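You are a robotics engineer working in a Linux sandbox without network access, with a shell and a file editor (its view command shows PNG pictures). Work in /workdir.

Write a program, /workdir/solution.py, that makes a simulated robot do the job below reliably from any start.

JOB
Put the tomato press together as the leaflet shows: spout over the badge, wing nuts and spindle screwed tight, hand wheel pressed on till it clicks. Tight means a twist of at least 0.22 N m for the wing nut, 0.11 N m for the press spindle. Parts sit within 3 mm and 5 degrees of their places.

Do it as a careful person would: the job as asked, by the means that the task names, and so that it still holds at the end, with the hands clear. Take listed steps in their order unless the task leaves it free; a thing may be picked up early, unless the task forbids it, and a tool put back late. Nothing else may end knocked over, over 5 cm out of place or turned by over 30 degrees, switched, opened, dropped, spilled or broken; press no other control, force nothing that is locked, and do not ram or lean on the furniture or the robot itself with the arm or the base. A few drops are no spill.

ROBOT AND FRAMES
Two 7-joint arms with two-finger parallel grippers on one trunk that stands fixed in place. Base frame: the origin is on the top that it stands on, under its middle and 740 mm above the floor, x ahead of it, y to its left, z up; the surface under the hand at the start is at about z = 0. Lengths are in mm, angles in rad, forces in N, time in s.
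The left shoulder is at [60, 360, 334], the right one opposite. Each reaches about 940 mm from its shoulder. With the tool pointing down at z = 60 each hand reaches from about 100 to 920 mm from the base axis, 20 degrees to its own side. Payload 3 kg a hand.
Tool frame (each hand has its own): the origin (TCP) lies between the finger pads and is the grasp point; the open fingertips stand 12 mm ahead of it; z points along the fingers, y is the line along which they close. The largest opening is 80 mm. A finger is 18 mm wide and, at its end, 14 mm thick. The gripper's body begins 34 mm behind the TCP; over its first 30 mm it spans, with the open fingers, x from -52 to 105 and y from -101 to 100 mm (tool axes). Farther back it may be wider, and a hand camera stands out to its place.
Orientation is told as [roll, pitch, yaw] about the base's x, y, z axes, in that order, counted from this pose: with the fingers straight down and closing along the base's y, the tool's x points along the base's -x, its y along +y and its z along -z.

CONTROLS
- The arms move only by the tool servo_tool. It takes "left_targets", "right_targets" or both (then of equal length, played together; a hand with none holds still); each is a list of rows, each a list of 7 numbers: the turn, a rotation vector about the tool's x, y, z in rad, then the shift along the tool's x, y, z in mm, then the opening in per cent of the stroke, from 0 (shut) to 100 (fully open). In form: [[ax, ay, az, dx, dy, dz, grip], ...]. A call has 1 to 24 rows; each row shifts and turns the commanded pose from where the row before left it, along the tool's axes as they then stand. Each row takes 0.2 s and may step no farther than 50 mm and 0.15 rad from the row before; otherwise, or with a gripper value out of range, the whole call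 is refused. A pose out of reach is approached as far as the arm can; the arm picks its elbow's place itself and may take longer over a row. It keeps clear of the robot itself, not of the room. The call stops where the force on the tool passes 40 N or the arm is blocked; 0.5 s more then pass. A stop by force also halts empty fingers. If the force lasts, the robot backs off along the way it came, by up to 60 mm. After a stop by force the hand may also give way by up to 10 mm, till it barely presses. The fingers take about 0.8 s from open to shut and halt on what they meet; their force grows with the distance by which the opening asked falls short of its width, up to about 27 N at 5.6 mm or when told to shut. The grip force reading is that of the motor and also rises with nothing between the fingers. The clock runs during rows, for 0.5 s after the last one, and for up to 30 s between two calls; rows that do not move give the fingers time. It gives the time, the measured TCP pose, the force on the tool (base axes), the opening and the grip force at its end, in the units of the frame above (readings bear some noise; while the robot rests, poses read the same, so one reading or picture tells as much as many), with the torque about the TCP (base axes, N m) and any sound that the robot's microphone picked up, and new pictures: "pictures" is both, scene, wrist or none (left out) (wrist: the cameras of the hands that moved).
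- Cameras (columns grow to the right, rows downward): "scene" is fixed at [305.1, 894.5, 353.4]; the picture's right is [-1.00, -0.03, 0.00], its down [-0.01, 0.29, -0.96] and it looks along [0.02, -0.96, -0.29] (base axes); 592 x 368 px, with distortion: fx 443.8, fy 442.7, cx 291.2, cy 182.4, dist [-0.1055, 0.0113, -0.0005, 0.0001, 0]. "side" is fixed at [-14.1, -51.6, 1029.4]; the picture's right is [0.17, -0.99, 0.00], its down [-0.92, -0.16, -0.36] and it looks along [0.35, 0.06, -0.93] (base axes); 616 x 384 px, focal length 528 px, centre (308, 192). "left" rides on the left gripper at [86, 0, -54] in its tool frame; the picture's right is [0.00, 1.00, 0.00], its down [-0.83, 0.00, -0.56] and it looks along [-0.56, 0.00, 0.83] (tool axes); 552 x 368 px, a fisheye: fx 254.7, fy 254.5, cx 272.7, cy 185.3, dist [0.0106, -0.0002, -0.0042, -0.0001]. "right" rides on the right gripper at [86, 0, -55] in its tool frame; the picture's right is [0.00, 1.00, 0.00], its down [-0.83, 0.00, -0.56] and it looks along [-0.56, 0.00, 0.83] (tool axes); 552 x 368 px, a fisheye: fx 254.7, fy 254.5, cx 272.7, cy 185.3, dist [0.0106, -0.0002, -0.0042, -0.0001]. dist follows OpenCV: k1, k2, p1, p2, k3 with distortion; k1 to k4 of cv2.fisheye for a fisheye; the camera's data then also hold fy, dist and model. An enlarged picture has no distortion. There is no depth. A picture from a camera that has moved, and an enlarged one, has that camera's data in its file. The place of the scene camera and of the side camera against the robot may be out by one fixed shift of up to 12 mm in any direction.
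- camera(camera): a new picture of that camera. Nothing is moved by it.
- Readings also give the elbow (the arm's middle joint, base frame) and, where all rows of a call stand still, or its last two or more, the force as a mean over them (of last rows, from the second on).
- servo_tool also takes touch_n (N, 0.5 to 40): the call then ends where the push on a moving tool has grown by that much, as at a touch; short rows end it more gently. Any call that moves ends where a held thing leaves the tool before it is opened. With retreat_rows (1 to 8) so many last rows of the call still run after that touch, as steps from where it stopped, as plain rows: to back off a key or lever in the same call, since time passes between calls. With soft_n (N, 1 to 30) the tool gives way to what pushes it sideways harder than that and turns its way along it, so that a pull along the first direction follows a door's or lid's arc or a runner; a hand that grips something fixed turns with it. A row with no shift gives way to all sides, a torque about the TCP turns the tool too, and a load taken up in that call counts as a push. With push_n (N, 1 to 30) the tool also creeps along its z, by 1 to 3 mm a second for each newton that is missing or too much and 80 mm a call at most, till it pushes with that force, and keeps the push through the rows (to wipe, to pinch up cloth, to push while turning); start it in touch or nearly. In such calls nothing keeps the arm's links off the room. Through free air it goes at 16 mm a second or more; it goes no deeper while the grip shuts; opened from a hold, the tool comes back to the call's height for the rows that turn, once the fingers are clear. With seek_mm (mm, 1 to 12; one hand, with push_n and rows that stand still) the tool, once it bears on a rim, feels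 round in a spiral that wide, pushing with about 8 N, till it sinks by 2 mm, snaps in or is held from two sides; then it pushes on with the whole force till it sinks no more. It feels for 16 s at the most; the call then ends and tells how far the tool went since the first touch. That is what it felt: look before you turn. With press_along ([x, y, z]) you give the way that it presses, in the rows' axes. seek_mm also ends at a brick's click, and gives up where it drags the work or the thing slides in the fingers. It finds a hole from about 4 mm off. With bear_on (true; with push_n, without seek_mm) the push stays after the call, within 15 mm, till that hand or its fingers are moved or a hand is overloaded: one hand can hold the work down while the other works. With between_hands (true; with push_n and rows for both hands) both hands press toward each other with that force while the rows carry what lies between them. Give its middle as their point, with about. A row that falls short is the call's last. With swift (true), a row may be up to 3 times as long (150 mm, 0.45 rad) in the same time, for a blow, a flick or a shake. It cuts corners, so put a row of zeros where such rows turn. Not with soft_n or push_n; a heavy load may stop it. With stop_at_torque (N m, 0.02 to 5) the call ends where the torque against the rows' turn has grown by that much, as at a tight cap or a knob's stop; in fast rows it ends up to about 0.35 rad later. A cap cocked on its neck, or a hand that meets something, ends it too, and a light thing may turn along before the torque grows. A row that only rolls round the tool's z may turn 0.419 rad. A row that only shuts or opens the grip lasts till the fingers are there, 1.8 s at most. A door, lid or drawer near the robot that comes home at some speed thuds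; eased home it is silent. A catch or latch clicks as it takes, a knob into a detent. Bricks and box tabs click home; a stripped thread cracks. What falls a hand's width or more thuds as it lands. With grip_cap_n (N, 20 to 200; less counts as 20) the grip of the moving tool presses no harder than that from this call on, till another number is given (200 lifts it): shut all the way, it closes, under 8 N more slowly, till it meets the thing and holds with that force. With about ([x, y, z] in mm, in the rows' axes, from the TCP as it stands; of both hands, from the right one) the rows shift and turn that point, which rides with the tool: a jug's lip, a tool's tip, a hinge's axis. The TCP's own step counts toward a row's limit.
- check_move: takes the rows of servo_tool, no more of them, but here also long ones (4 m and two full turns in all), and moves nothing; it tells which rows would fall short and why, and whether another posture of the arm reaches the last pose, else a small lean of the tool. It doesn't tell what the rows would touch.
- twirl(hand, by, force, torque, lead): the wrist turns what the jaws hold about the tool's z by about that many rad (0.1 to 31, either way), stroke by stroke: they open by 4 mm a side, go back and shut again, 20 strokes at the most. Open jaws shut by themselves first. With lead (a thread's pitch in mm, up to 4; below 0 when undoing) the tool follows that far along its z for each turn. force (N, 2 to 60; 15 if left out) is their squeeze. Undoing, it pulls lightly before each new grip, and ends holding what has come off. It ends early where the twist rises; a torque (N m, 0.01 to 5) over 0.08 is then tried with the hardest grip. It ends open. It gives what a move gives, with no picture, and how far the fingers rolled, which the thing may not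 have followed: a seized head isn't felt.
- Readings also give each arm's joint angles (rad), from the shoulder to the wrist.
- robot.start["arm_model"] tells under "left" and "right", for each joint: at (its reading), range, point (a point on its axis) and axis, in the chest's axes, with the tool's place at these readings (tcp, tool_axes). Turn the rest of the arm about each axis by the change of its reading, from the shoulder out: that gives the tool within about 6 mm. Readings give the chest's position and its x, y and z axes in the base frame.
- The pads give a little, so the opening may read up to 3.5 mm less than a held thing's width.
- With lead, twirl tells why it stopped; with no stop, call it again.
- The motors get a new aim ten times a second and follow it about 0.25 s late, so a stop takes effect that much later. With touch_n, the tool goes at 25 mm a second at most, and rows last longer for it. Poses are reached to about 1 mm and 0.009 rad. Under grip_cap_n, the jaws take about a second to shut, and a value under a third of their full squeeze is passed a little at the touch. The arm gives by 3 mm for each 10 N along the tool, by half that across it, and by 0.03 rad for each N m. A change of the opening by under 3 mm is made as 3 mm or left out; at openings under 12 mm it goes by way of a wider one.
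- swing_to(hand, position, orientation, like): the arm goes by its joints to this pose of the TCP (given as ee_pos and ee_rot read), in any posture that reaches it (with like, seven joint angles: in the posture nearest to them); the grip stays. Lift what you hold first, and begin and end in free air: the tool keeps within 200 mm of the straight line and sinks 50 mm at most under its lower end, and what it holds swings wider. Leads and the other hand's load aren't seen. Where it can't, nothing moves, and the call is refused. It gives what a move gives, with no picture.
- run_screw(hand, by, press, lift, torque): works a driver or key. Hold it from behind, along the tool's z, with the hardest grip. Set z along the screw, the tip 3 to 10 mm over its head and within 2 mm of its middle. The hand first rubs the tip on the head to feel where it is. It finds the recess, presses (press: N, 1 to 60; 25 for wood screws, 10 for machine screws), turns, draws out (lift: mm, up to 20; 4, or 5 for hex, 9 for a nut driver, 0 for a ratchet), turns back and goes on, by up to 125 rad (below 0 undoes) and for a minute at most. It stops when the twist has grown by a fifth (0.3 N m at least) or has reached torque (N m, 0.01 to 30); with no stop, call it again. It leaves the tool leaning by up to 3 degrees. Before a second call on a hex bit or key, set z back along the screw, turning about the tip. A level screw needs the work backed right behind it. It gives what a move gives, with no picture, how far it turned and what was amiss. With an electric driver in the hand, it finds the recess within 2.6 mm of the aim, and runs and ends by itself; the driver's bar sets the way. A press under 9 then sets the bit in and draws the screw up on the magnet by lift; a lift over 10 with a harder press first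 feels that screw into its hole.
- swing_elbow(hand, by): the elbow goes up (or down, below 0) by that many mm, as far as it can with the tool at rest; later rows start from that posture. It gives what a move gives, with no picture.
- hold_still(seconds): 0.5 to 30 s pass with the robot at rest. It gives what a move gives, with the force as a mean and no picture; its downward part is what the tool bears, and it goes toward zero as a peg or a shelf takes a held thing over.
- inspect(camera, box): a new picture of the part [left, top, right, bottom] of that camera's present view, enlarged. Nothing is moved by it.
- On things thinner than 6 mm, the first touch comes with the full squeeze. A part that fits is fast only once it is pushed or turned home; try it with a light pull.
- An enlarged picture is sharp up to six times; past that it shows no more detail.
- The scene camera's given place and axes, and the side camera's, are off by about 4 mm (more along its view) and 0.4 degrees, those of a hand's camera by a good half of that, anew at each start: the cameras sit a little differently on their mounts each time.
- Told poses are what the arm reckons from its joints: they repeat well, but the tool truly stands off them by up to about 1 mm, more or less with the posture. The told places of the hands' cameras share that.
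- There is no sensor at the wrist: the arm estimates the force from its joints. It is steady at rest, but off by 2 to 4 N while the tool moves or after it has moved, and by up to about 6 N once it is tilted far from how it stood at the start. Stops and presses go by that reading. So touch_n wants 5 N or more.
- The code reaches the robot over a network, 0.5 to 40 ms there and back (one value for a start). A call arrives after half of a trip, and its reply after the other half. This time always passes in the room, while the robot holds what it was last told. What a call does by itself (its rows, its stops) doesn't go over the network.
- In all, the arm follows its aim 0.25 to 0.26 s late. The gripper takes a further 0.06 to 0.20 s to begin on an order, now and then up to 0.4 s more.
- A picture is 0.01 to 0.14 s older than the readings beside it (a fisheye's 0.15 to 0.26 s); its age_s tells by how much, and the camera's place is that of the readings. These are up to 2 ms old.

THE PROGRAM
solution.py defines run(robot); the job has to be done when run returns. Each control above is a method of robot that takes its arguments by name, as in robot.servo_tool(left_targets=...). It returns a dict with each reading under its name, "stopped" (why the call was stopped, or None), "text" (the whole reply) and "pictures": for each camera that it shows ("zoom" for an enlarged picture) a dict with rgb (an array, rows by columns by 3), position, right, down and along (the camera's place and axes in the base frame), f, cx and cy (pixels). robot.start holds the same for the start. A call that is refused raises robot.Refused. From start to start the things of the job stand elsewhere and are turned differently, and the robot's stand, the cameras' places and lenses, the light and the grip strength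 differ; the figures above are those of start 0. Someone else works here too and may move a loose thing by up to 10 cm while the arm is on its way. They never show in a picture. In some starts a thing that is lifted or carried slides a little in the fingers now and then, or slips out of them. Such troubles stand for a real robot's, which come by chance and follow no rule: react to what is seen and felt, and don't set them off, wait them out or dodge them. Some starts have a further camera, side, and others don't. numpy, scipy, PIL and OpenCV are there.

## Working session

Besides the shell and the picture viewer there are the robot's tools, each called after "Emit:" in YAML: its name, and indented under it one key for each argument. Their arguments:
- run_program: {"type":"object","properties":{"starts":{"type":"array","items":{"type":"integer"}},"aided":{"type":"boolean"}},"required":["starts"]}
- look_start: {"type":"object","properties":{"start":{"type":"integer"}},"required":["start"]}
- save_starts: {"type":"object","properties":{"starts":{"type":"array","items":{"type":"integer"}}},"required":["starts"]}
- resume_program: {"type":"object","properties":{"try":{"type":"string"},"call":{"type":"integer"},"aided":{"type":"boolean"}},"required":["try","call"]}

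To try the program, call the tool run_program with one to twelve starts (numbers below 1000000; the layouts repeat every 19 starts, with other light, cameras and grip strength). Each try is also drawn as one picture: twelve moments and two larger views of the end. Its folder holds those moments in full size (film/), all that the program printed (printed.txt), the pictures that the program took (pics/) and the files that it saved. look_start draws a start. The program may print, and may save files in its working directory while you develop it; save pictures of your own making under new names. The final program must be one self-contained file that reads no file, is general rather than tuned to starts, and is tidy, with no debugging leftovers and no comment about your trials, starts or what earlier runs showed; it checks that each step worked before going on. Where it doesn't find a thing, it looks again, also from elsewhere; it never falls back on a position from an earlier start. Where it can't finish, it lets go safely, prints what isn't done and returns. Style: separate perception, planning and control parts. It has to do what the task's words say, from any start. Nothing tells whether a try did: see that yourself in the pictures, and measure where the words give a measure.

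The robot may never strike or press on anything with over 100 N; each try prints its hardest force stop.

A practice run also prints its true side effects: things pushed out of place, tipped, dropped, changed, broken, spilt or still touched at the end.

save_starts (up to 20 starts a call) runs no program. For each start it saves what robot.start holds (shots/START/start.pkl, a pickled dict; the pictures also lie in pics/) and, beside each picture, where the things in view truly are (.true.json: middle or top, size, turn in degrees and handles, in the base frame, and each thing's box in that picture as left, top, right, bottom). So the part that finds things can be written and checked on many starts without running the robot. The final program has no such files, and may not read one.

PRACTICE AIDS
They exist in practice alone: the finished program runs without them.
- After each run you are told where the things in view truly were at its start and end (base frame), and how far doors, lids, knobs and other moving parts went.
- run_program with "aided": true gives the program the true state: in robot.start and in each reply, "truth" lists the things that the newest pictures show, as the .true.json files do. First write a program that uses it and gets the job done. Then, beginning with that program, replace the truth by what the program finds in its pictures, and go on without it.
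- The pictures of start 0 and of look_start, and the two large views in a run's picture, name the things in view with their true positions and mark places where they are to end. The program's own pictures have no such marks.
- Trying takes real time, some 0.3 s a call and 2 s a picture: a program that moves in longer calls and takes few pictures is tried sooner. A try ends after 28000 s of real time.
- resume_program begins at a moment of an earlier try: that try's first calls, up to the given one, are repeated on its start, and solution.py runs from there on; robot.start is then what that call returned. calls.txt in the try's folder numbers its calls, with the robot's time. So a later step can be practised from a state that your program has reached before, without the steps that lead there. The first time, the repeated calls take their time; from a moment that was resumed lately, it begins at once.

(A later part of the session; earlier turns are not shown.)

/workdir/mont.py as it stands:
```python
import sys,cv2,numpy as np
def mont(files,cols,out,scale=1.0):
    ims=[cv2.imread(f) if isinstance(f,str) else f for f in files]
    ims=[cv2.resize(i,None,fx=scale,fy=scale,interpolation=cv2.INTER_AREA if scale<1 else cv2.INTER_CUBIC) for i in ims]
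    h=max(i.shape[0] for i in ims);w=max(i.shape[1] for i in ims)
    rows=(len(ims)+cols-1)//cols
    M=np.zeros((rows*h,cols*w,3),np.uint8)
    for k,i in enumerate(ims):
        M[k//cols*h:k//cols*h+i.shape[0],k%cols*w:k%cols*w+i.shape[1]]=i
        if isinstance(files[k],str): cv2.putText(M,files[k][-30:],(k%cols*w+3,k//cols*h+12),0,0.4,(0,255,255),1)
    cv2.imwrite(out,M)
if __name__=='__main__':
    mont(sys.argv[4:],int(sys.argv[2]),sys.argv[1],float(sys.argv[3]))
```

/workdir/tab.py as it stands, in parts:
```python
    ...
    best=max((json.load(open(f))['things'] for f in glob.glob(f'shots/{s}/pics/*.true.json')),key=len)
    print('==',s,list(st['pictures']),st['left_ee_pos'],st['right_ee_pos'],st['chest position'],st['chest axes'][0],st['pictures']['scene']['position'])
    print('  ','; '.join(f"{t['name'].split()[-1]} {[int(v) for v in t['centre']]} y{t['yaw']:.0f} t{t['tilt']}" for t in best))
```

View /workdir/v/a.png

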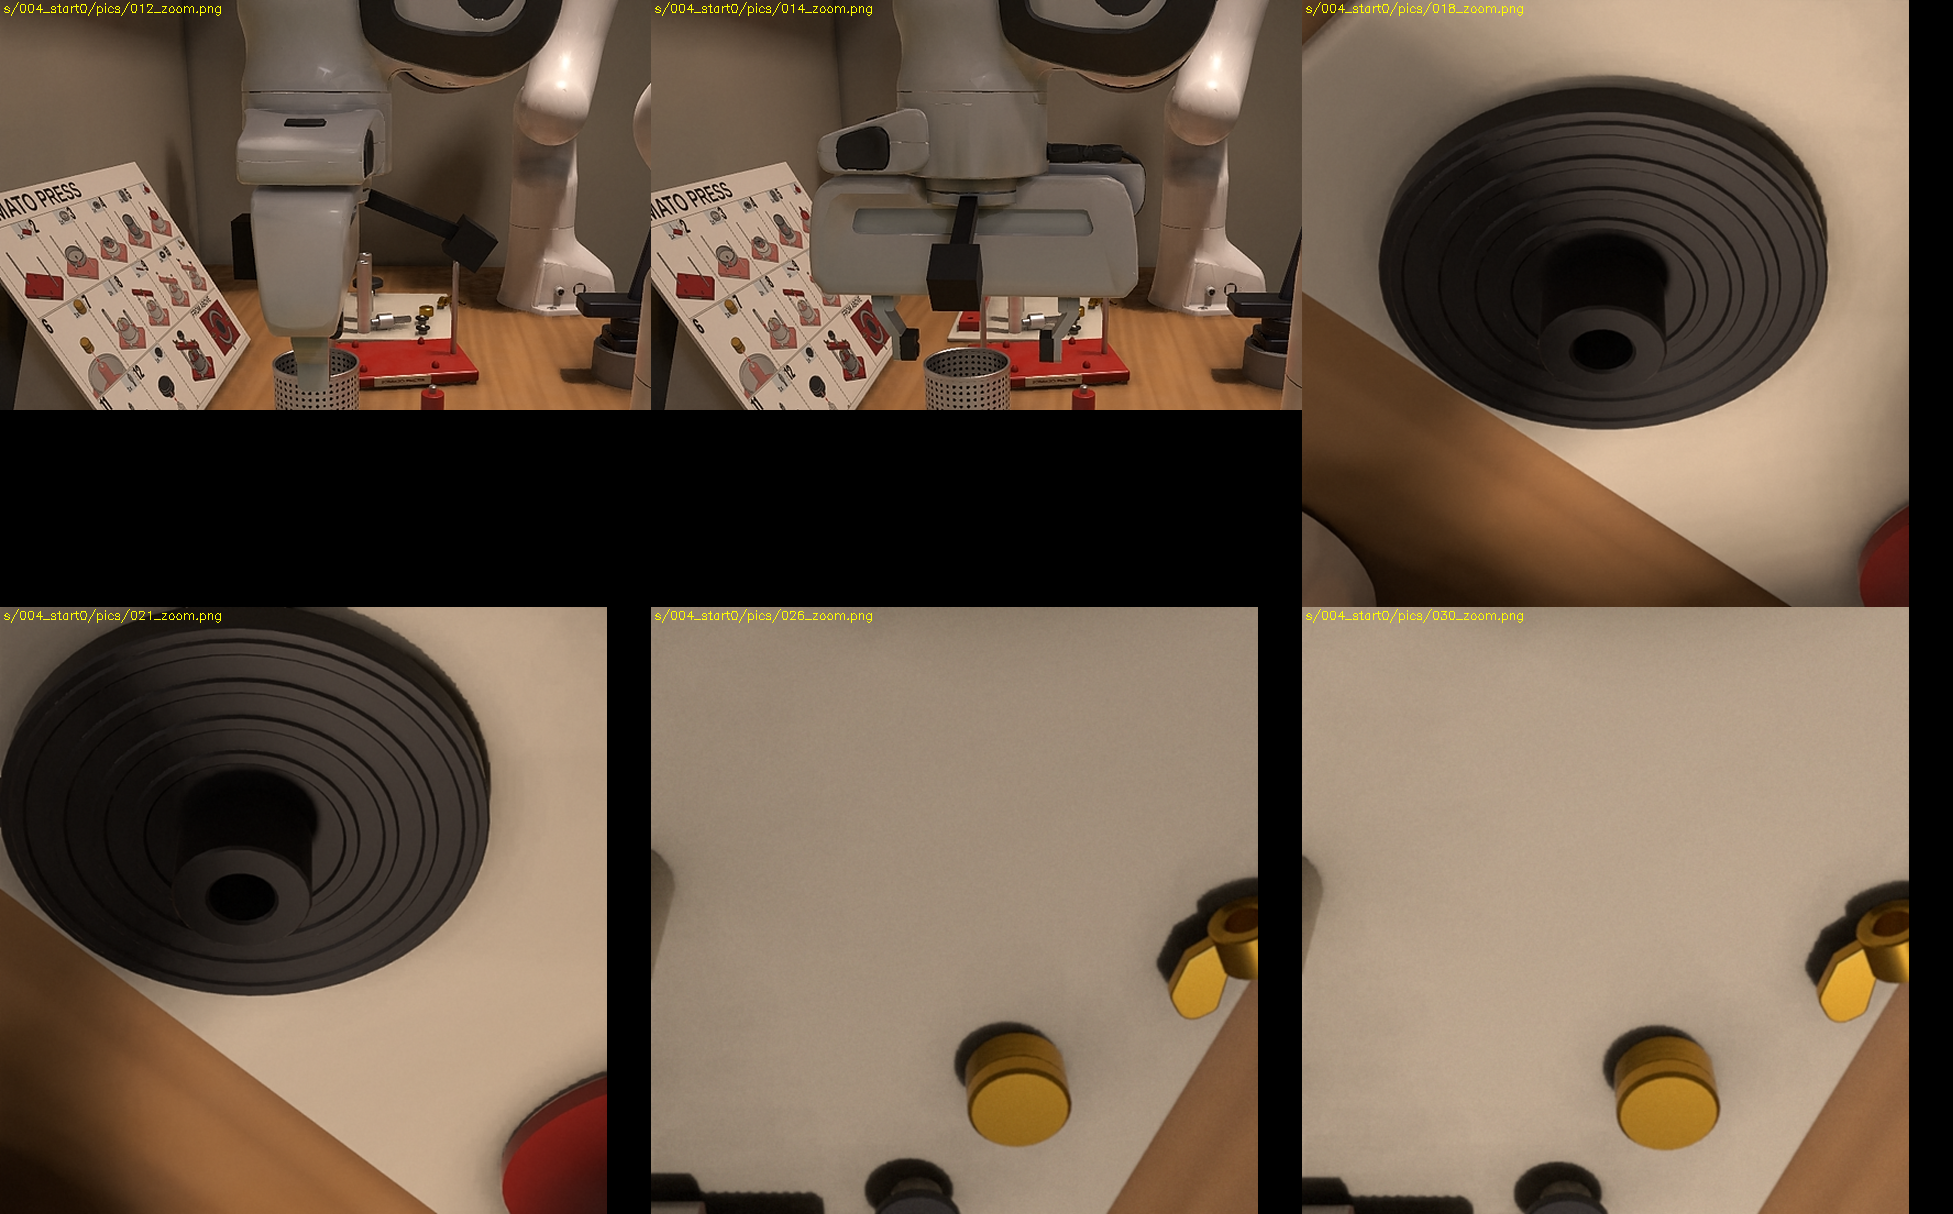

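```bash
cd /workdir; head -18 runs/004_start0/printed.txt | cut -c1-900; python3 mont.py v/a.png 3 1 shots/{0,3,6,9,10,11,13,17,5}/pics/000_side.png
```

```text
0
[256, 365, 25] {'stopped': None, 'text': "left hand would fall short: row 1 (row 1: the arm would meet the robot's body; short by 19.0 mm and 0.0 rad; no clear posture reaches the last pose from here; it does with the tool turned by [-0.192, 0.192, 0.0] rad about the base axes)", 'left hand would fall short': "row 1 (row 1: the arm would meet the robot's body; short by 19.0 mm and 0.0 rad; no clear posture reaches the last pose from here; it does with the tool turned by [-0.192, 0.192, 0.0] rad about the base axes)"}
1.57
[256, 365, 25] {'stopped': None, 'text': "left hand would fall short: row 1 (row 1: the arm would meet the robot's body; short by 9.0 mm and 0.07 rad; no clear posture reaches the last pose from here; it does with the tool turned by [-0.192, 0.192, 0.0] rad about the base axes)", 'left hand would fall short': "row 1 (row 1: the arm would meet the robot's body; short by 9.0 mm and 0.07 rad; no clear posture reaches the last pose from here; it does with the tool turned by [-0.192, 0.192, 0.0] rad about the base axes)"}
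-1.57
[256, 365, 25] {'stopped': None, 'text': "left hand would fall short: row 1 (row 1: the arm would meet the robot's body; short by 12.0 mm and 0.105 rad; no clear posture reaches the last pose from here; it does with the tool turned by [0.0, 0.262, 0.0] rad about the base axes)", 'left hand would fall short': "row 1 (row 1: the arm would meet the robot's body; short by 12.0 mm and 0.105 rad; no clear posture reaches the last pose from here; it does with the tool turned by [0.0, 0.262, 0.0] rad about the base axes)"}
3.1
[256, 365, 25] {'stopped': None, 'text': 'every row is in reach', 'every row is in reach': ''}
0
[207, 365, 25] {'stopped': None, 'text': "left hand would fall short: row 1 (row 1: the arm would meet the robot's body; short by 130.0 mm and 0.0 rad; no clear posture reaches the last pose from here)", 'left hand would fall short': "row 1 (row 1: the arm would meet the robot's body; short by 130.0 mm and 0.0 rad; no clear posture reaches the last pose from here)"}
1.57
[207, 365, 25] {'stopped': None, 'text': "left hand would fall short: row 1 (row 1: the arm would meet the robot's body; short by 129.0 mm and 0.873 rad; no clear posture reaches the last pose from here)", 'left hand would fall short': "row 1 (row 1: the arm would meet the robot's body; short by 129.0 mm and 0.873 rad; no clear posture reaches the last pose from here)"}
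-1.57
[207, 365, 25] {'stopped': None, 'text': "left hand would fall short: row 1 (row 1: the arm would meet the robot's body; short by 129.0 mm and 0.873 rad; no clear posture reaches the last pose from here)", 'left hand would fall short': "row 1 (row 1: the arm would meet the robot's body; short by 129.0 mm and 0.873 rad; no clear posture reaches the last pose from here)"}
3.1
[207, 365, 25] {'stopped': None, 'text': "left hand would fall short: row 1 (row 1: the arm would meet the robot's body; short by 129.0 mm and 1.745 rad; no clear posture reaches the last pose from here; it does with the tool turned by [-0.175, 0.192, 0.0] rad about the base axes)", 'left hand would fall short': "row 1 (row 1: the arm would meet the robot's body; short by 129.0 mm and 1.745 rad; no clear posture reaches the last pose from here; it does with the tool turned by [-0.175, 0.192, 0.0] rad about the base axes)"}
t: 8.3
left_ee_pos: [349.2, 449.8, 200.5]
```

View /workdir/v/a.png

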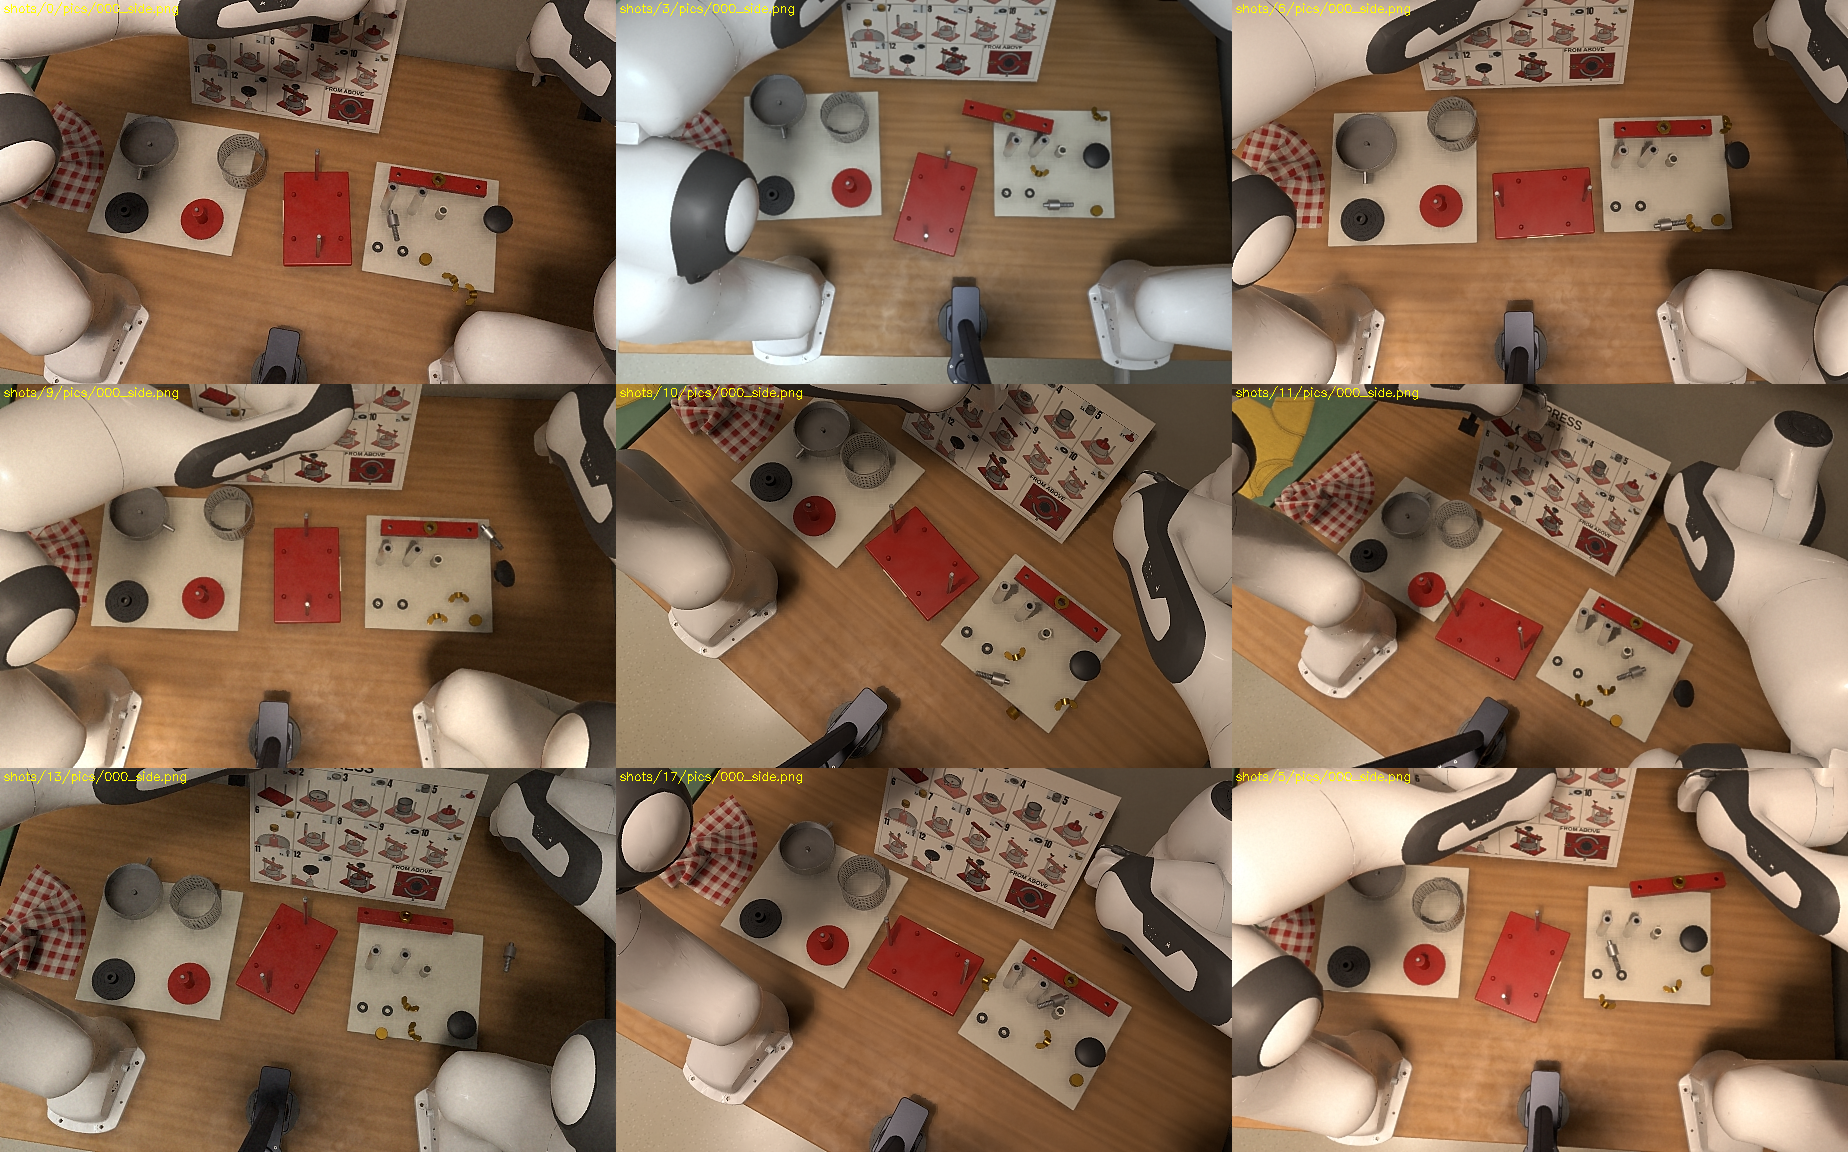

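```bash
cd /workdir; cat > dev/util.py <<'E'
import json,cv2,numpy as np,glob
def load(f):
    c=json.load(open(f[:-4]+'.json'))
    for k in ('position','right','down','along','dist'):
        if k in c:c[k]=np.array(c[k],float)
    c['rgb']=cv2.imread(f)[:,:,::-1].copy();return c
def proj(c,P):
    P=np.asarray(P,float);d=P-c['position'];X=np.stack([d@c['right'],d@c['down'],d@c['along']],-1)
    fy=c.get('fy',c['f'])
    if c.get('model')=='fisheye':
        r=np.hypot(X[...,0],X[...,1]);t=np.arctan2(r,X[...,2]);k=c['dist']
        td=t*(1+k[0]*t**2+k[1]*t**4+k[2]*t**6+k[3]*t**8);x=X[...,:2]*(td/np.maximum(r,1e-9))[...,None]
    else:
        x=X[...,:2]/np.maximum(X[...,2:],1e-3)
        if c.get('model')=='radial':
            k=c['dist'];r2=(x**2).sum(-1,keepdims=True);x=x*(1+k[0]*r2+k[1]*r2**2)
    return x*[c['f'],fy]+[c['cx'],c['cy']]
def ortho(c,z,x0,x1,y0,y1,s,grid=100):
    xs=np.arange(x1,x0,-s);ys=np.arange(y1,y0,-s)
    P=np.stack(np.broadcast_arrays(xs[:,None],ys[None],z*1.0),-1)
    u=proj(c,P).astype(np.float32)
    im=cv2.remap(c['rgb'][:,:,::-1],u[...,0]-.5,u[...,1]-.5,cv2.INTER_LINEAR).copy()
    if grid:
        for x in np.arange(np.ceil(x0/grid)*grid,x1,grid):
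            v=int((x1-x)/s);im[v:v+1,::3]=(0,255,0);cv2.putText(im,'%g'%x,(0,v),0,.35,(0,255,255))
        for y in np.arange(np.ceil(y0/grid)*grid,y1,grid):
            v=int((y1-y)/s);im[::3,v:v+1]=(0,255,0);cv2.putText(im,'%g'%y,(v,24),0,.35,(0,255,255))
    return im
E
python3 - <<'E'
import sys;sys.path.insert(0,'dev')
from util import *;import mont
ims=[]
for s in (0,11,6,17):
    ims.append(cv2.convertScaleAbs(ortho(load(f'shots/{s}/pics/000_right.png'),0,100,1000,-900,200,2.5),alpha=2.5))
mont.mont(ims,4,'v/a.png')
E
```

```text
(no output)
```

View /workdir/v/a.png

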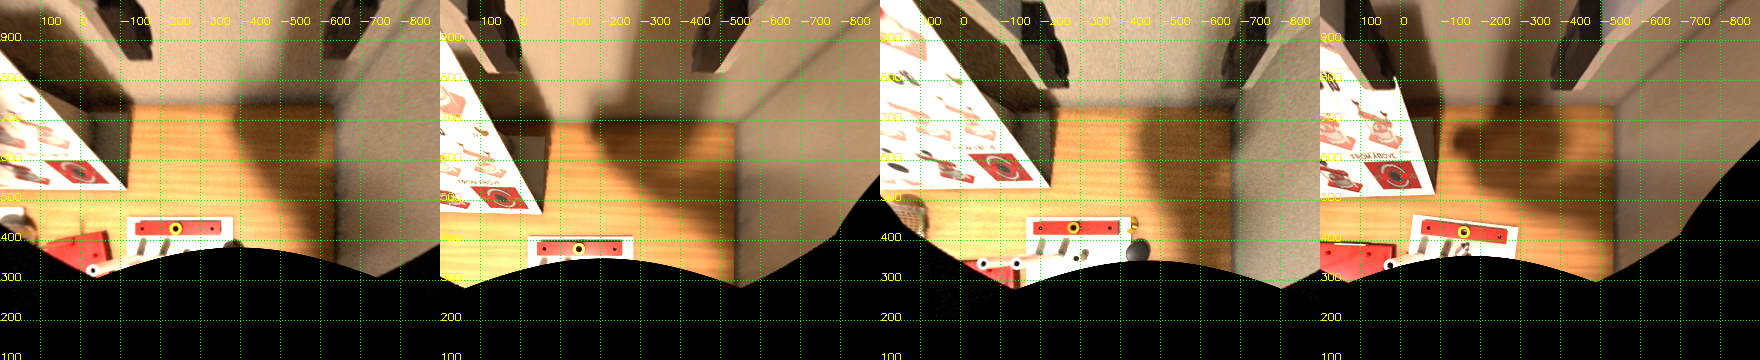

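View /workdir/runs/004_start0/film.png

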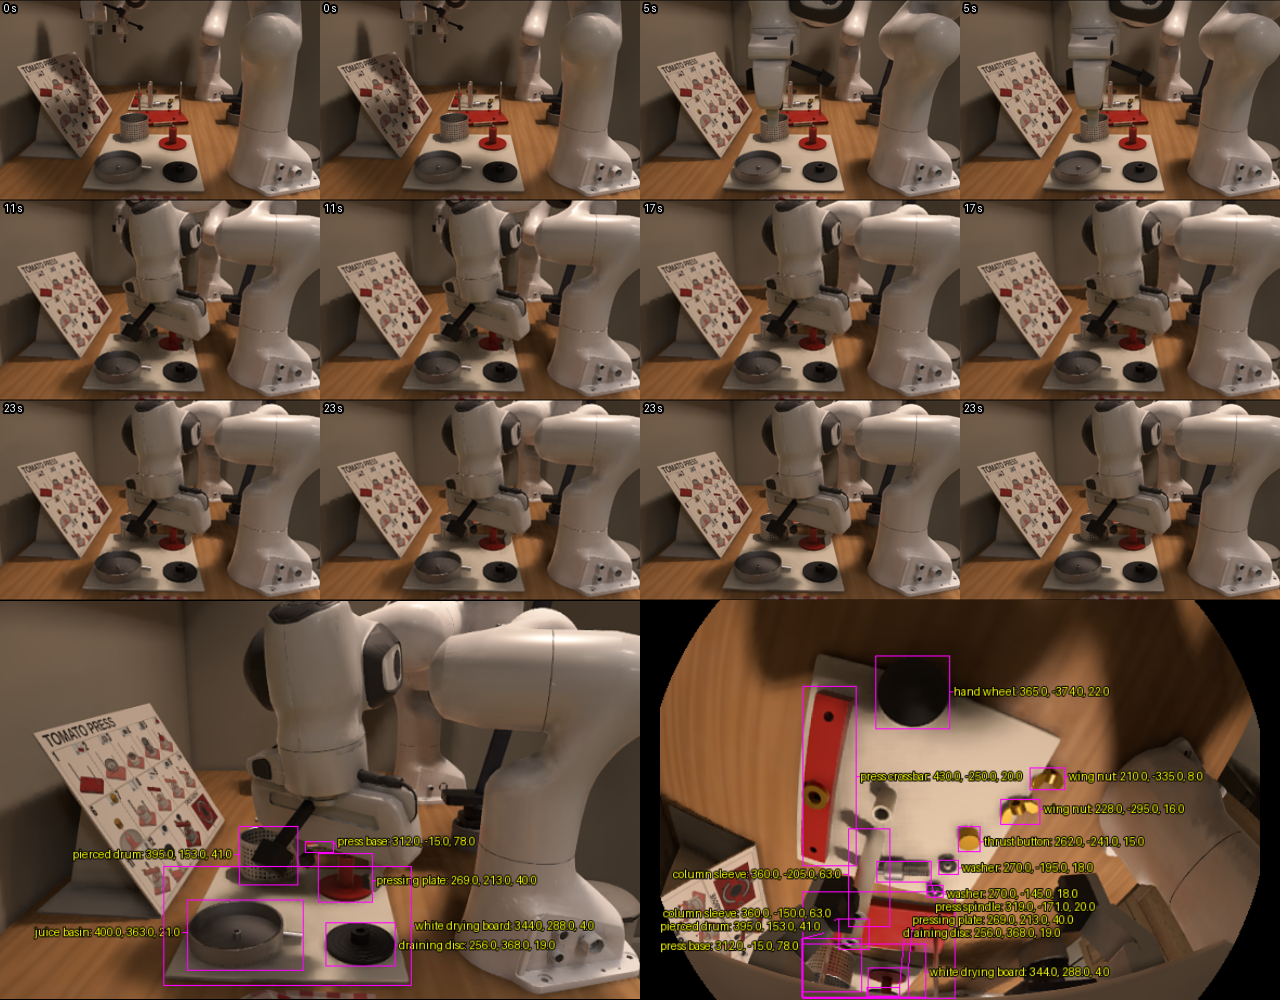

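```bash
cd /workdir; mkdir -p src
cat > src/a_geometry.py <<'E'
import itertools
import math

import cv2
import numpy as np
from scipy.spatial.transform import Rotation


# ======================================================================================
# Geometry: rigid transforms (4 x 4 matrices, mm) and simple solids
# ======================================================================================

UP = np.array([0.0, 0.0, 1.0])


def shift(x=0.0, y=0.0, z=0.0):
    pose = np.eye(4)
    pose[:3, 3] = x, y, z
    return pose


def turn(vector):
    pose = np.eye(4)
    pose[:3, :3] = cv2.Rodrigues(np.asarray(vector, float))[0]
    return pose


def rot_x(angle):
    return turn([angle, 0.0, 0.0])


def rot_y(angle):
    return turn([0.0, angle, 0.0])


def rot_z(angle):
    return turn([0.0, 0.0, angle])


def inverse(pose):
    result = np.eye(4)
    result[:3, :3] = pose[:3, :3].T
    result[:3, 3] = -pose[:3, :3].T @ pose[:3, 3]
    return result


def apply(pose, points):
    return np.asarray(points, float) @ pose[:3, :3].T + pose[:3, 3]


def moved(pose, offset):
    """The pose shifted along the base axes."""
    return shift(*offset) @ pose


def placed(pose, position):
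    """The same orientation at another position."""
    return moved(pose, np.asarray(position, float) - pose[:3, 3])


def unit(vectors):
    vectors = np.asarray(vectors, float)
    return vectors / np.maximum(np.linalg.norm(vectors, axis=-1, keepdims=True), 1e-9)


def rotation_vector(pose):
    return Rotation.from_matrix(pose[:3, :3]).as_rotvec()


def turn_between(start, end):
    """The shortest turn that takes one direction into another."""
    axis = np.cross(start, end)
    if np.linalg.norm(axis) < 1e-9:
        return np.eye(4) if np.dot(start, end) > 0 else rot_x(math.pi)
    return turn(unit(axis) * math.atan2(np.linalg.norm(axis), np.dot(start, end)))


def tilt_of(pose):
    return math.acos(np.clip(pose[2, 2], -1.0, 1.0))


def yaw_of(pose):
    return math.atan2(pose[1, 0], pose[0, 0])


def wrap(angle, period=2 * math.pi):
    return (angle + period / 2) % period - period / 2


def circle_of(count):
    return np.arange(count) * 2 * math.pi / count


def spaced(start, end, step):
    """Points from start to end, both included, at most one step apart."""
    length = np.linalg.norm(np.subtract(end, start))
    return np.linspace(start, end, int(math.ceil(length / step)) + 1)


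def blend(start, end, share):
    """The pose that lies a share of the straight way from start to end."""
    part_turn = turn(rotation_vector(inverse(start) @ end) * share)
    return placed(start @ part_turn, start[:3, 3] + share * (end[:3, 3] - start[:3, 3]))


class Round:
    """A cylinder, cone or tube about a line parallel to z."""

    def __init__(self, radius, low, high, bore=0.0, top_radius=None, frame=None):
        self.radius, self.low, self.high, self.bore = radius, low, high, bore
        self.top_radius = radius if top_radius is None else top_radius
        self.frame = np.eye(4) if frame is None else frame

    def radius_at(self, z):
        return self.radius + (self.top_radius - self.radius) * (z - self.low) / (self.high - self.low)

    def contains(self, points, inset):
        r, z = np.hypot(points[..., 0], points[..., 1]), points[..., 2]
        inside = (z > self.low - 1e-3) & (z < self.high + 1e-3) & (r < self.radius_at(z) - inset)
        return inside & (r > self.bore + inset) if self.bore else inside

    def surface(self, step):
        rings = [(self.radius_at(z), z) for z in spaced(self.low, self.high, step)]
        for z in (self.low, self.high):
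            rings += [(r, z) for r in spaced(self.bore, self.radius_at(z), step)[:-1]]
        points = []
        for r, z in rings:
            angles = circle_of(max(1, int(math.ceil(2 * math.pi * r / step))))
            points.append(np.c_[r * np.cos(angles), r * np.sin(angles), np.full(len(angles), z)])
        return np.concatenate(points)

    def edges(self, eye, step):
        """Points and tangents of the rims and of the two outlines as seen from the eye."""
        rims = [(self.radius, self.low), (self.top_radius, self.high)]
        rims += [(self.bore, self.low), (self.bore, self.high)] if self.bore else []
        points, tangents = [], []
        for r, z in rims:
            angles = circle_of(max(8, int(2 * math.pi * r / step)))
            c, s, zero = np.cos(angles), np.sin(angles), np.zeros(len(angles))
            points.append(np.c_[r * c, r * s, zero + z])
            tangents.append(np.c_[-s, c, zero])
        reach = math.hypot(eye[0], eye[1])
        if reach > abs(self.radius_at(eye[2])) and self.high - self.low > step:
            for side in (-1, 1):
                angle = math.atan2(eye[1], eye[0]) + side * math.acos(self.radius_at(eye[2]) / reach)
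                ends = [[r * math.cos(angle), r * math.sin(angle), z] for r, z in rims[:2]]
                line = spaced(ends[0], ends[1], step)
                points.append((line[1:] + line[:-1]) / 2)
                tangents.append(np.tile(unit(line[1] - line[0]), (len(line) - 1, 1)))
        return np.concatenate(points), np.concatenate(tangents)


class Prism:
    """A convex polygon (counter-clockwise) drawn out along z."""

    def __init__(self, outline, low, high, frame=None):
        self.outline, self.low, self.high = np.array(outline, float), low, high
        self.frame = np.eye(4) if frame is None else frame
        self.sides = list(zip(self.outline, np.roll(self.outline, -1, axis=0)))
        self.normals = unit([[b[1] - a[1], a[0] - b[0]] for a, b in self.sides])
        self.offsets = (self.normals * self.outline).sum(1)

    def contains(self, points, inset):
        z = points[..., 2]
        within = (points[..., :2] @ self.normals.T < self.offsets - inset).all(-1)
        return within & (z > self.low + inset) & (z < self.high - inset)

    def surface(self, step):
        border = np.concatenate([spaced(a, b, step)[:-1] for a, b in self.sides])
        points = [np.c_[border, np.full(len(border), z)] for z in spaced(self.low, self.high, step)]
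        axes = [spaced(a, b, step) for a, b in zip(self.outline.min(0), self.outline.max(0))]
        grid = np.stack(np.meshgrid(*axes), -1).reshape(-1, 2)
        grid = grid[(grid @ self.normals.T < self.offsets - 0.1).all(-1)]
        points += [np.c_[grid, np.full(len(grid), z)] for z in (self.low, self.high)]
        return np.concatenate(points)

    def edges(self, eye, step):
        lines = [([*a, z], [*b, z]) for a, b in self.sides for z in (self.low, self.high)]
        lines += [([*a, self.low], [*a, self.high]) for a in self.outline]
        points, tangents = [], []
        for a, b in lines:
            line = spaced(a, b, step)
            points.append((line[1:] + line[:-1]) / 2)
            tangents.append(np.tile(unit(line[1] - line[0]), (len(line) - 1, 1)))
        return np.concatenate(points), np.concatenate(tangents)


def box(x0, x1, y0, y1, low, high, frame=None):
    return Prism([(x0, y0), (x1, y0), (x1, y1), (x0, y1)], low, high, frame)


def profile_xz(outline, half_width):
    """A prism whose outline is given in the x-z plane."""
    return Prism(outline, -half_width, half_width, rot_x(math.pi / 2))


class Shape:
    """A union of solids."""

    def __init__(self, *solids):
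        self.solids = solids
        self._surfaces = {}
        points = self.surface(6.0)
        self.low, self.high = points.min(0), points.max(0)
        self.middle = (self.low + self.high) / 2
        self.reach = np.linalg.norm(points - self.middle, axis=1).max()

    def surface(self, step):
        if step not in self._surfaces:
            self._surfaces[step] = np.concatenate([apply(s.frame, s.surface(step)) for s in self.solids])
        return self._surfaces[step]

    def contains(self, points, inset=0.0):
        near = ((points > self.low - 1) & (points < self.high + 1)).all(-1)
        chosen = points[near]
        inside = np.zeros(len(chosen), bool)
        for solid in self.solids:
            inside |= solid.contains(apply(inverse(solid.frame), chosen), inset)
        near[near] = inside
        return near

    def edges(self, eye, step):
        points, tangents = [], []
        for solid in self.solids:
            p, t = solid.edges(apply(inverse(solid.frame), eye), step)
            points.append(apply(solid.frame, p))
            tangents.append(t @ solid.frame[:3, :3].T)
        return np.concatenate(points), np.concatenate(tangents)
E
cat > src/c_robot.py <<'E'


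# ======================================================================================
# Robot model: arm kinematics and the space that arm and hand take up
# ======================================================================================

SIDES = ("left", "right")
TOOL_DOWN = np.diag([-1.0, 1.0, -1.0, 1.0])
FULL_GAP = 80.0
FINGER_TIP = 12.0
CAMERA_MOUNT = shift(86.0, 0.0, -54.0) @ rot_y(-0.5986) @ rot_z(math.pi / 2)

HAND = Shape(
    profile_xz([(-21, -34), (-32, -100), (32, -100), (21, -34)], 104),
    box(-38, 38, -106, 95, -150, -100),
    box(-52, -25, -25, 25, -98, -56),
    Round(47, -150, -100),
    box(-16, 16, -16, 16, -30, 1, CAMERA_MOUNT),
    profile_xz([(28, -104), (90, -76), (84, -64), (28, -88)], 7),
)
FINGER = Shape(
    box(-9, 9, 0, 14, -8, FINGER_TIP),
    Prism([(2, -8), (15, -34), (27, -34), (14, -8)][::1], -10.5, 10.5,
          np.array([[0.0, 0, 1, 0], [1, 0, 0, 0], [0, 1, 0, 0], [0, 0, 0, 1]])),
)


def finger_frames(gap):
    return [shift(y=gap / 2), rot_z(math.pi) @ shift(y=gap / 2)]


def pose_from_reading(position, angles):
    pose = shift(*position)
    pose[:3, :3] = Rotation.from_euler("xyz", angles).as_matrix()
    return pose @ TOOL_DOWN


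def angles_of(pose):
    return Rotation.from_matrix((pose @ TOOL_DOWN)[:3, :3]).as_euler("xyz")


class Kinematics:
    """One seven-joint arm. Joint vectors are in the convention of the readings."""

    LINKS = [(0, 0, 0), (0, 0, -1), (0, 316, 1), (82.5, 0, 1), (-82.5, 384, -1), (0, 0, 1), (88, 0, 1)]
    TOOL_LENGTH = 207.0
    BALL_RADIUS = 62.0
    # Balls that cover the links: (frame, x, y, z); frame 7 is the tool's.
    BALLS = np.array([
        (1, 0, 0, -65), (1, 0, 0, 65), (1, 0, -80, 0), (1, 0, -160, 0),
        (2, 0, 0, -80), (2, 45, 45, -35), (3, 0, 0, -52), (3, 0, 0, 52), (3, -45, 45, 35),
        (4, 0, 0, -270), (4, 0, 15, -200), (4, 0, 50, -130), (4, 0, 55, -60), (4, 0, 62, 0),
        (5, 0, 0, 0), (5, 88, 18, 0), (7, 0, 0, -150),
    ], float)
    HAND_BALLS = np.array([(0, y, z) for y in (-72, -25, 25, 72) for z in (-66, -115)]
                          + [(85, 0, -70), (0, -28, -12), (0, 28, -12)], float)
    HAND_BALL_RADIUS = 38.0

    def __init__(self, side, start):
        model = start["arm_model"][side]
        self.side = side
        self.shoulder = np.array(model["point"][0]) + start["chest position"]
        self.limits = np.array(model["range"])
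        mirror = -1.0 if side == "left" else 1.0
        self.signs = np.array([mirror, 1, mirror, -1, mirror, -1, mirror])
        self.offsets = np.array([0, 0, 0, 0, 0, math.pi, mirror * math.pi / 4])
        self.flange = shift(z=self.TOOL_LENGTH) @ rot_z(math.pi - mirror * math.pi / 4)

    def frames(self, joints):
        """The seven joint frames and the tool's, for n joint vectors: n x 8 x 4 x 4."""
        angles = np.atleast_2d(joints) * self.signs + self.offsets
        frame, frames = shift(*self.shoulder), []
        for (a, d, quarter), angle in zip(self.LINKS, angles.T):
            spin = np.tile(np.eye(4), (len(angle), 1, 1))
            spin[:, 0, 0] = spin[:, 1, 1] = np.cos(angle)
            spin[:, 1, 0], spin[:, 0, 1] = np.sin(angle), -np.sin(angle)
            frame = frame @ (shift(x=a) @ rot_x(quarter * math.pi / 2) @ shift(z=d)) @ spin
            frames.append(frame)
        return np.stack(frames + [frame @ self.flange], 1)

    def tool(self, joints):
        return self.frames(joints)[0, 7]

    def balls(self, frames):
        """Centres of the arm's balls and of the hand's."""
        owner = frames[:, self.BALLS[:, 0].astype(int)]
        arm = np.einsum("nkij,kj->nki", owner[..., :3, :3], self.BALLS[:, 1:]) + owner[..., :3, 3]
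        hand = self.HAND_BALLS @ frames[:, 7, :3, :3].transpose(0, 2, 1) + frames[:, 7, None, :3, 3]
        return arm, hand

    def slack(self, joints):
        """How far the joint nearest to its limit is from it."""
        return np.minimum(joints - self.limits[:, 0], self.limits[:, 1] - joints).min(-1)

    def postures(self, poses, samples=57):
        """All postures for the tool poses, sampled over the last joint: (pose index, joints)."""
        wrist_frames = np.asarray(poses) @ inverse(self.flange)
        index = np.repeat(np.arange(len(wrist_frames)), samples)
        q7 = np.tile(np.linspace(-2.8, 2.8, samples), len(wrist_frames))
        frame = wrist_frames[index]
        x6 = frame[:, :3, 0] * np.cos(q7)[:, None] - frame[:, :3, 1] * np.sin(q7)[:, None]
        y6 = -frame[:, :3, 2]
        span = frame[:, :3, 3] - 88 * x6 - self.shoulder
        a, b = 316 * 384 - 82.5 ** 2, -82.5 * 700
        with np.errstate(invalid="ignore"):
            cosine = ((span ** 2).sum(1) - 2 * 82.5 ** 2 - 316 ** 2 - 384 ** 2) / 2 / math.hypot(a, b)
            q4 = math.atan2(b, a) - np.arccos(cosine)
            c4, s4 = np.cos(q4)[:, None], np.sin(q4)[:, None]
            across, along = 82.5 * c4 + 316 * s4 - 82.5, 316 * c4 - 82.5 * s4 + 384
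            u, v = (span * x6).sum(1), (span * y6).sum(1)
            spread = np.arccos(along[:, 0] / np.hypot(u, v))
        found = []
        for branch in (-1, 1):
            q6 = (np.arctan2(u, v) + branch * spread) % (2 * math.pi)
            c6, s6 = np.cos(q6)[:, None], np.sin(q6)[:, None]
            z5, x5 = s6 * x6 + c6 * y6, c6 * x6 - s6 * y6
            x4 = (span - along * z5) / across
            q5 = np.arctan2((x4 * np.cross(x6, y6)).sum(1), (x4 * x5).sum(1))
            x3, z3 = c4 * x4 - s4 * z5, s4 * x4 + c4 * z5
            for lean in (-1, 1):
                q2 = lean * np.arccos(np.clip(z3[:, 2], -1, 1))
                q1 = np.arctan2(lean * z3[:, 1], lean * z3[:, 0])
                c1, s1 = np.cos(q1), np.sin(q1)
                q3 = np.arctan2(x3[:, 1] * c1 - x3[:, 0] * s1,
                                (x3[:, 0] * c1 + x3[:, 1] * s1) * np.cos(q2) - x3[:, 2] * np.sin(q2))
                found.append(np.stack([q1, q2, q3, q4, q5, q6, q7], 1))
        joints = (np.concatenate(found) - self.offsets) * self.signs
        valid = self.slack(joints) > 0.03
        return np.tile(index, 4)[valid], joints[valid]

    def follow(self, joints, pose):
        """The posture for the pose that is reached from the given one with least motion."""
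        joints = np.array(joints, float)
        for _ in range(12):
            frames = self.frames(joints)[0]
            tool = frames[7]
            error = np.r_[(pose[:3, 3] - tool[:3, 3]) / 300, rotation_vector(pose @ inverse(tool))]
            if np.abs(error).max() < 3e-4:
                return joints
            axes = frames[:7, :3, 2] * self.signs[:, None]
            jacobian = np.c_[np.cross(axes, tool[:3, 3] - frames[:7, :3, 3]) / 300, axes].T
            joints += jacobian.T @ np.linalg.solve(jacobian @ jacobian.T + 1e-4 * np.eye(6), error)
        return None
E
cat > /tmp/t.py <<'E'
import pickle,sys,time
sys.path.insert(0,'dev');import util,mont
exec(open('src/a_geometry.py').read()+open('src/c_robot.py').read())
print(CAMERA_MOUNT.round(2), HAND.low,HAND.high,FINGER.low,FINGER.high)
ims=[]
for s in (0,5,10,4):
    st=pickle.load(open(f'shots/{s}/start.pkl','rb'))
    cs=[st['pictures'][c] for c in ('scene','side')];im=[cv2.resize(c['rgb'][:,:,::-1],None,fx=1.5,fy=1.5) for c in cs]
    for side in SIDES:
        K=Kinematics(side,st);q=np.array(st[side+'_joint angles'])
        T=K.tool(q);P=pose_from_reading(st[side+'_ee_pos'],st[side+'_ee_rot'])
        print(side,(inverse(P)@T)[:3,3].round(2),rotation_vector(inverse(P)@T).round(4))
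        i,Q=K.postures([P]);print(len(Q),np.abs(K.frames(Q)[:,7]-P).max(),np.abs(Q-q).max(1).min())
        a,h=K.balls(K.frames(q))
        for c,m in zip(cs,im):
            for B,r in ((a[0],62),(h[0],38)):
                for b in B:
                    u=util.proj(c,b)*1.5;d=(b-c['position'])@c['along']
                    if d>100: cv2.circle(m,(int(u[0]),int(u[1])),int(1.5*r*c['f']/d),(0,255,0),1)
    if s in(0,5): ims+=im
mont.mont(ims,2,'v/a.png')
E
python3 /tmp/t.py
```

```text
[[  0.    -0.83  -0.56  86.  ]
 [  1.     0.     0.     0.  ]
 [  0.    -0.56   0.83 -54.  ]
 [  0.     0.     0.     1.  ]] [ -52. -106. -150.] [116.1225984 104.        -34.       ] [-10.5   0.  -34. ] [10.5 27.  12. ]
left [-0.32 -0.63  0.03] [ 0.0007 -0.0006 -0.0006]
28 6.821210263296962e-13 0.22816310900708234
right [ 0.42  0.13 -0.2 ] [-0.0004 -0.0006 -0.    ]
37 5.115907697472721e-13 0.05912247835934199
left [ 0.06 -0.47 -0.75] [ 0.0007 -0.0011 -0.0004]
31 1.4779288903810084e-12 0.061765695025751285
right [-0.1  -0.28 -0.28] [-0.0012 -0.0005  0.    ]
36 3.410605131648481e-13 0.21765172972906333
left [-0.    0.09 -0.84] [ 0.0004 -0.0006 -0.0002]
36 7.958078640513122e-13 0.1551965299362913
right [ 0.06 -0.24  0.05] [ 0.0003 -0.0003 -0.    ]
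35 7.958078640513122e-13 0.030779737127223983
left [ 0.02 -0.18 -0.26] [-0.0005 -0.0015 -0.0004]
31 1.9326762412674725e-12 0.18838284747379852
right [-0.1   0.44 -0.33] [-0.0003 -0.0001  0.    ]
35 3.979039320256561e-13 0.22182665177236738
```

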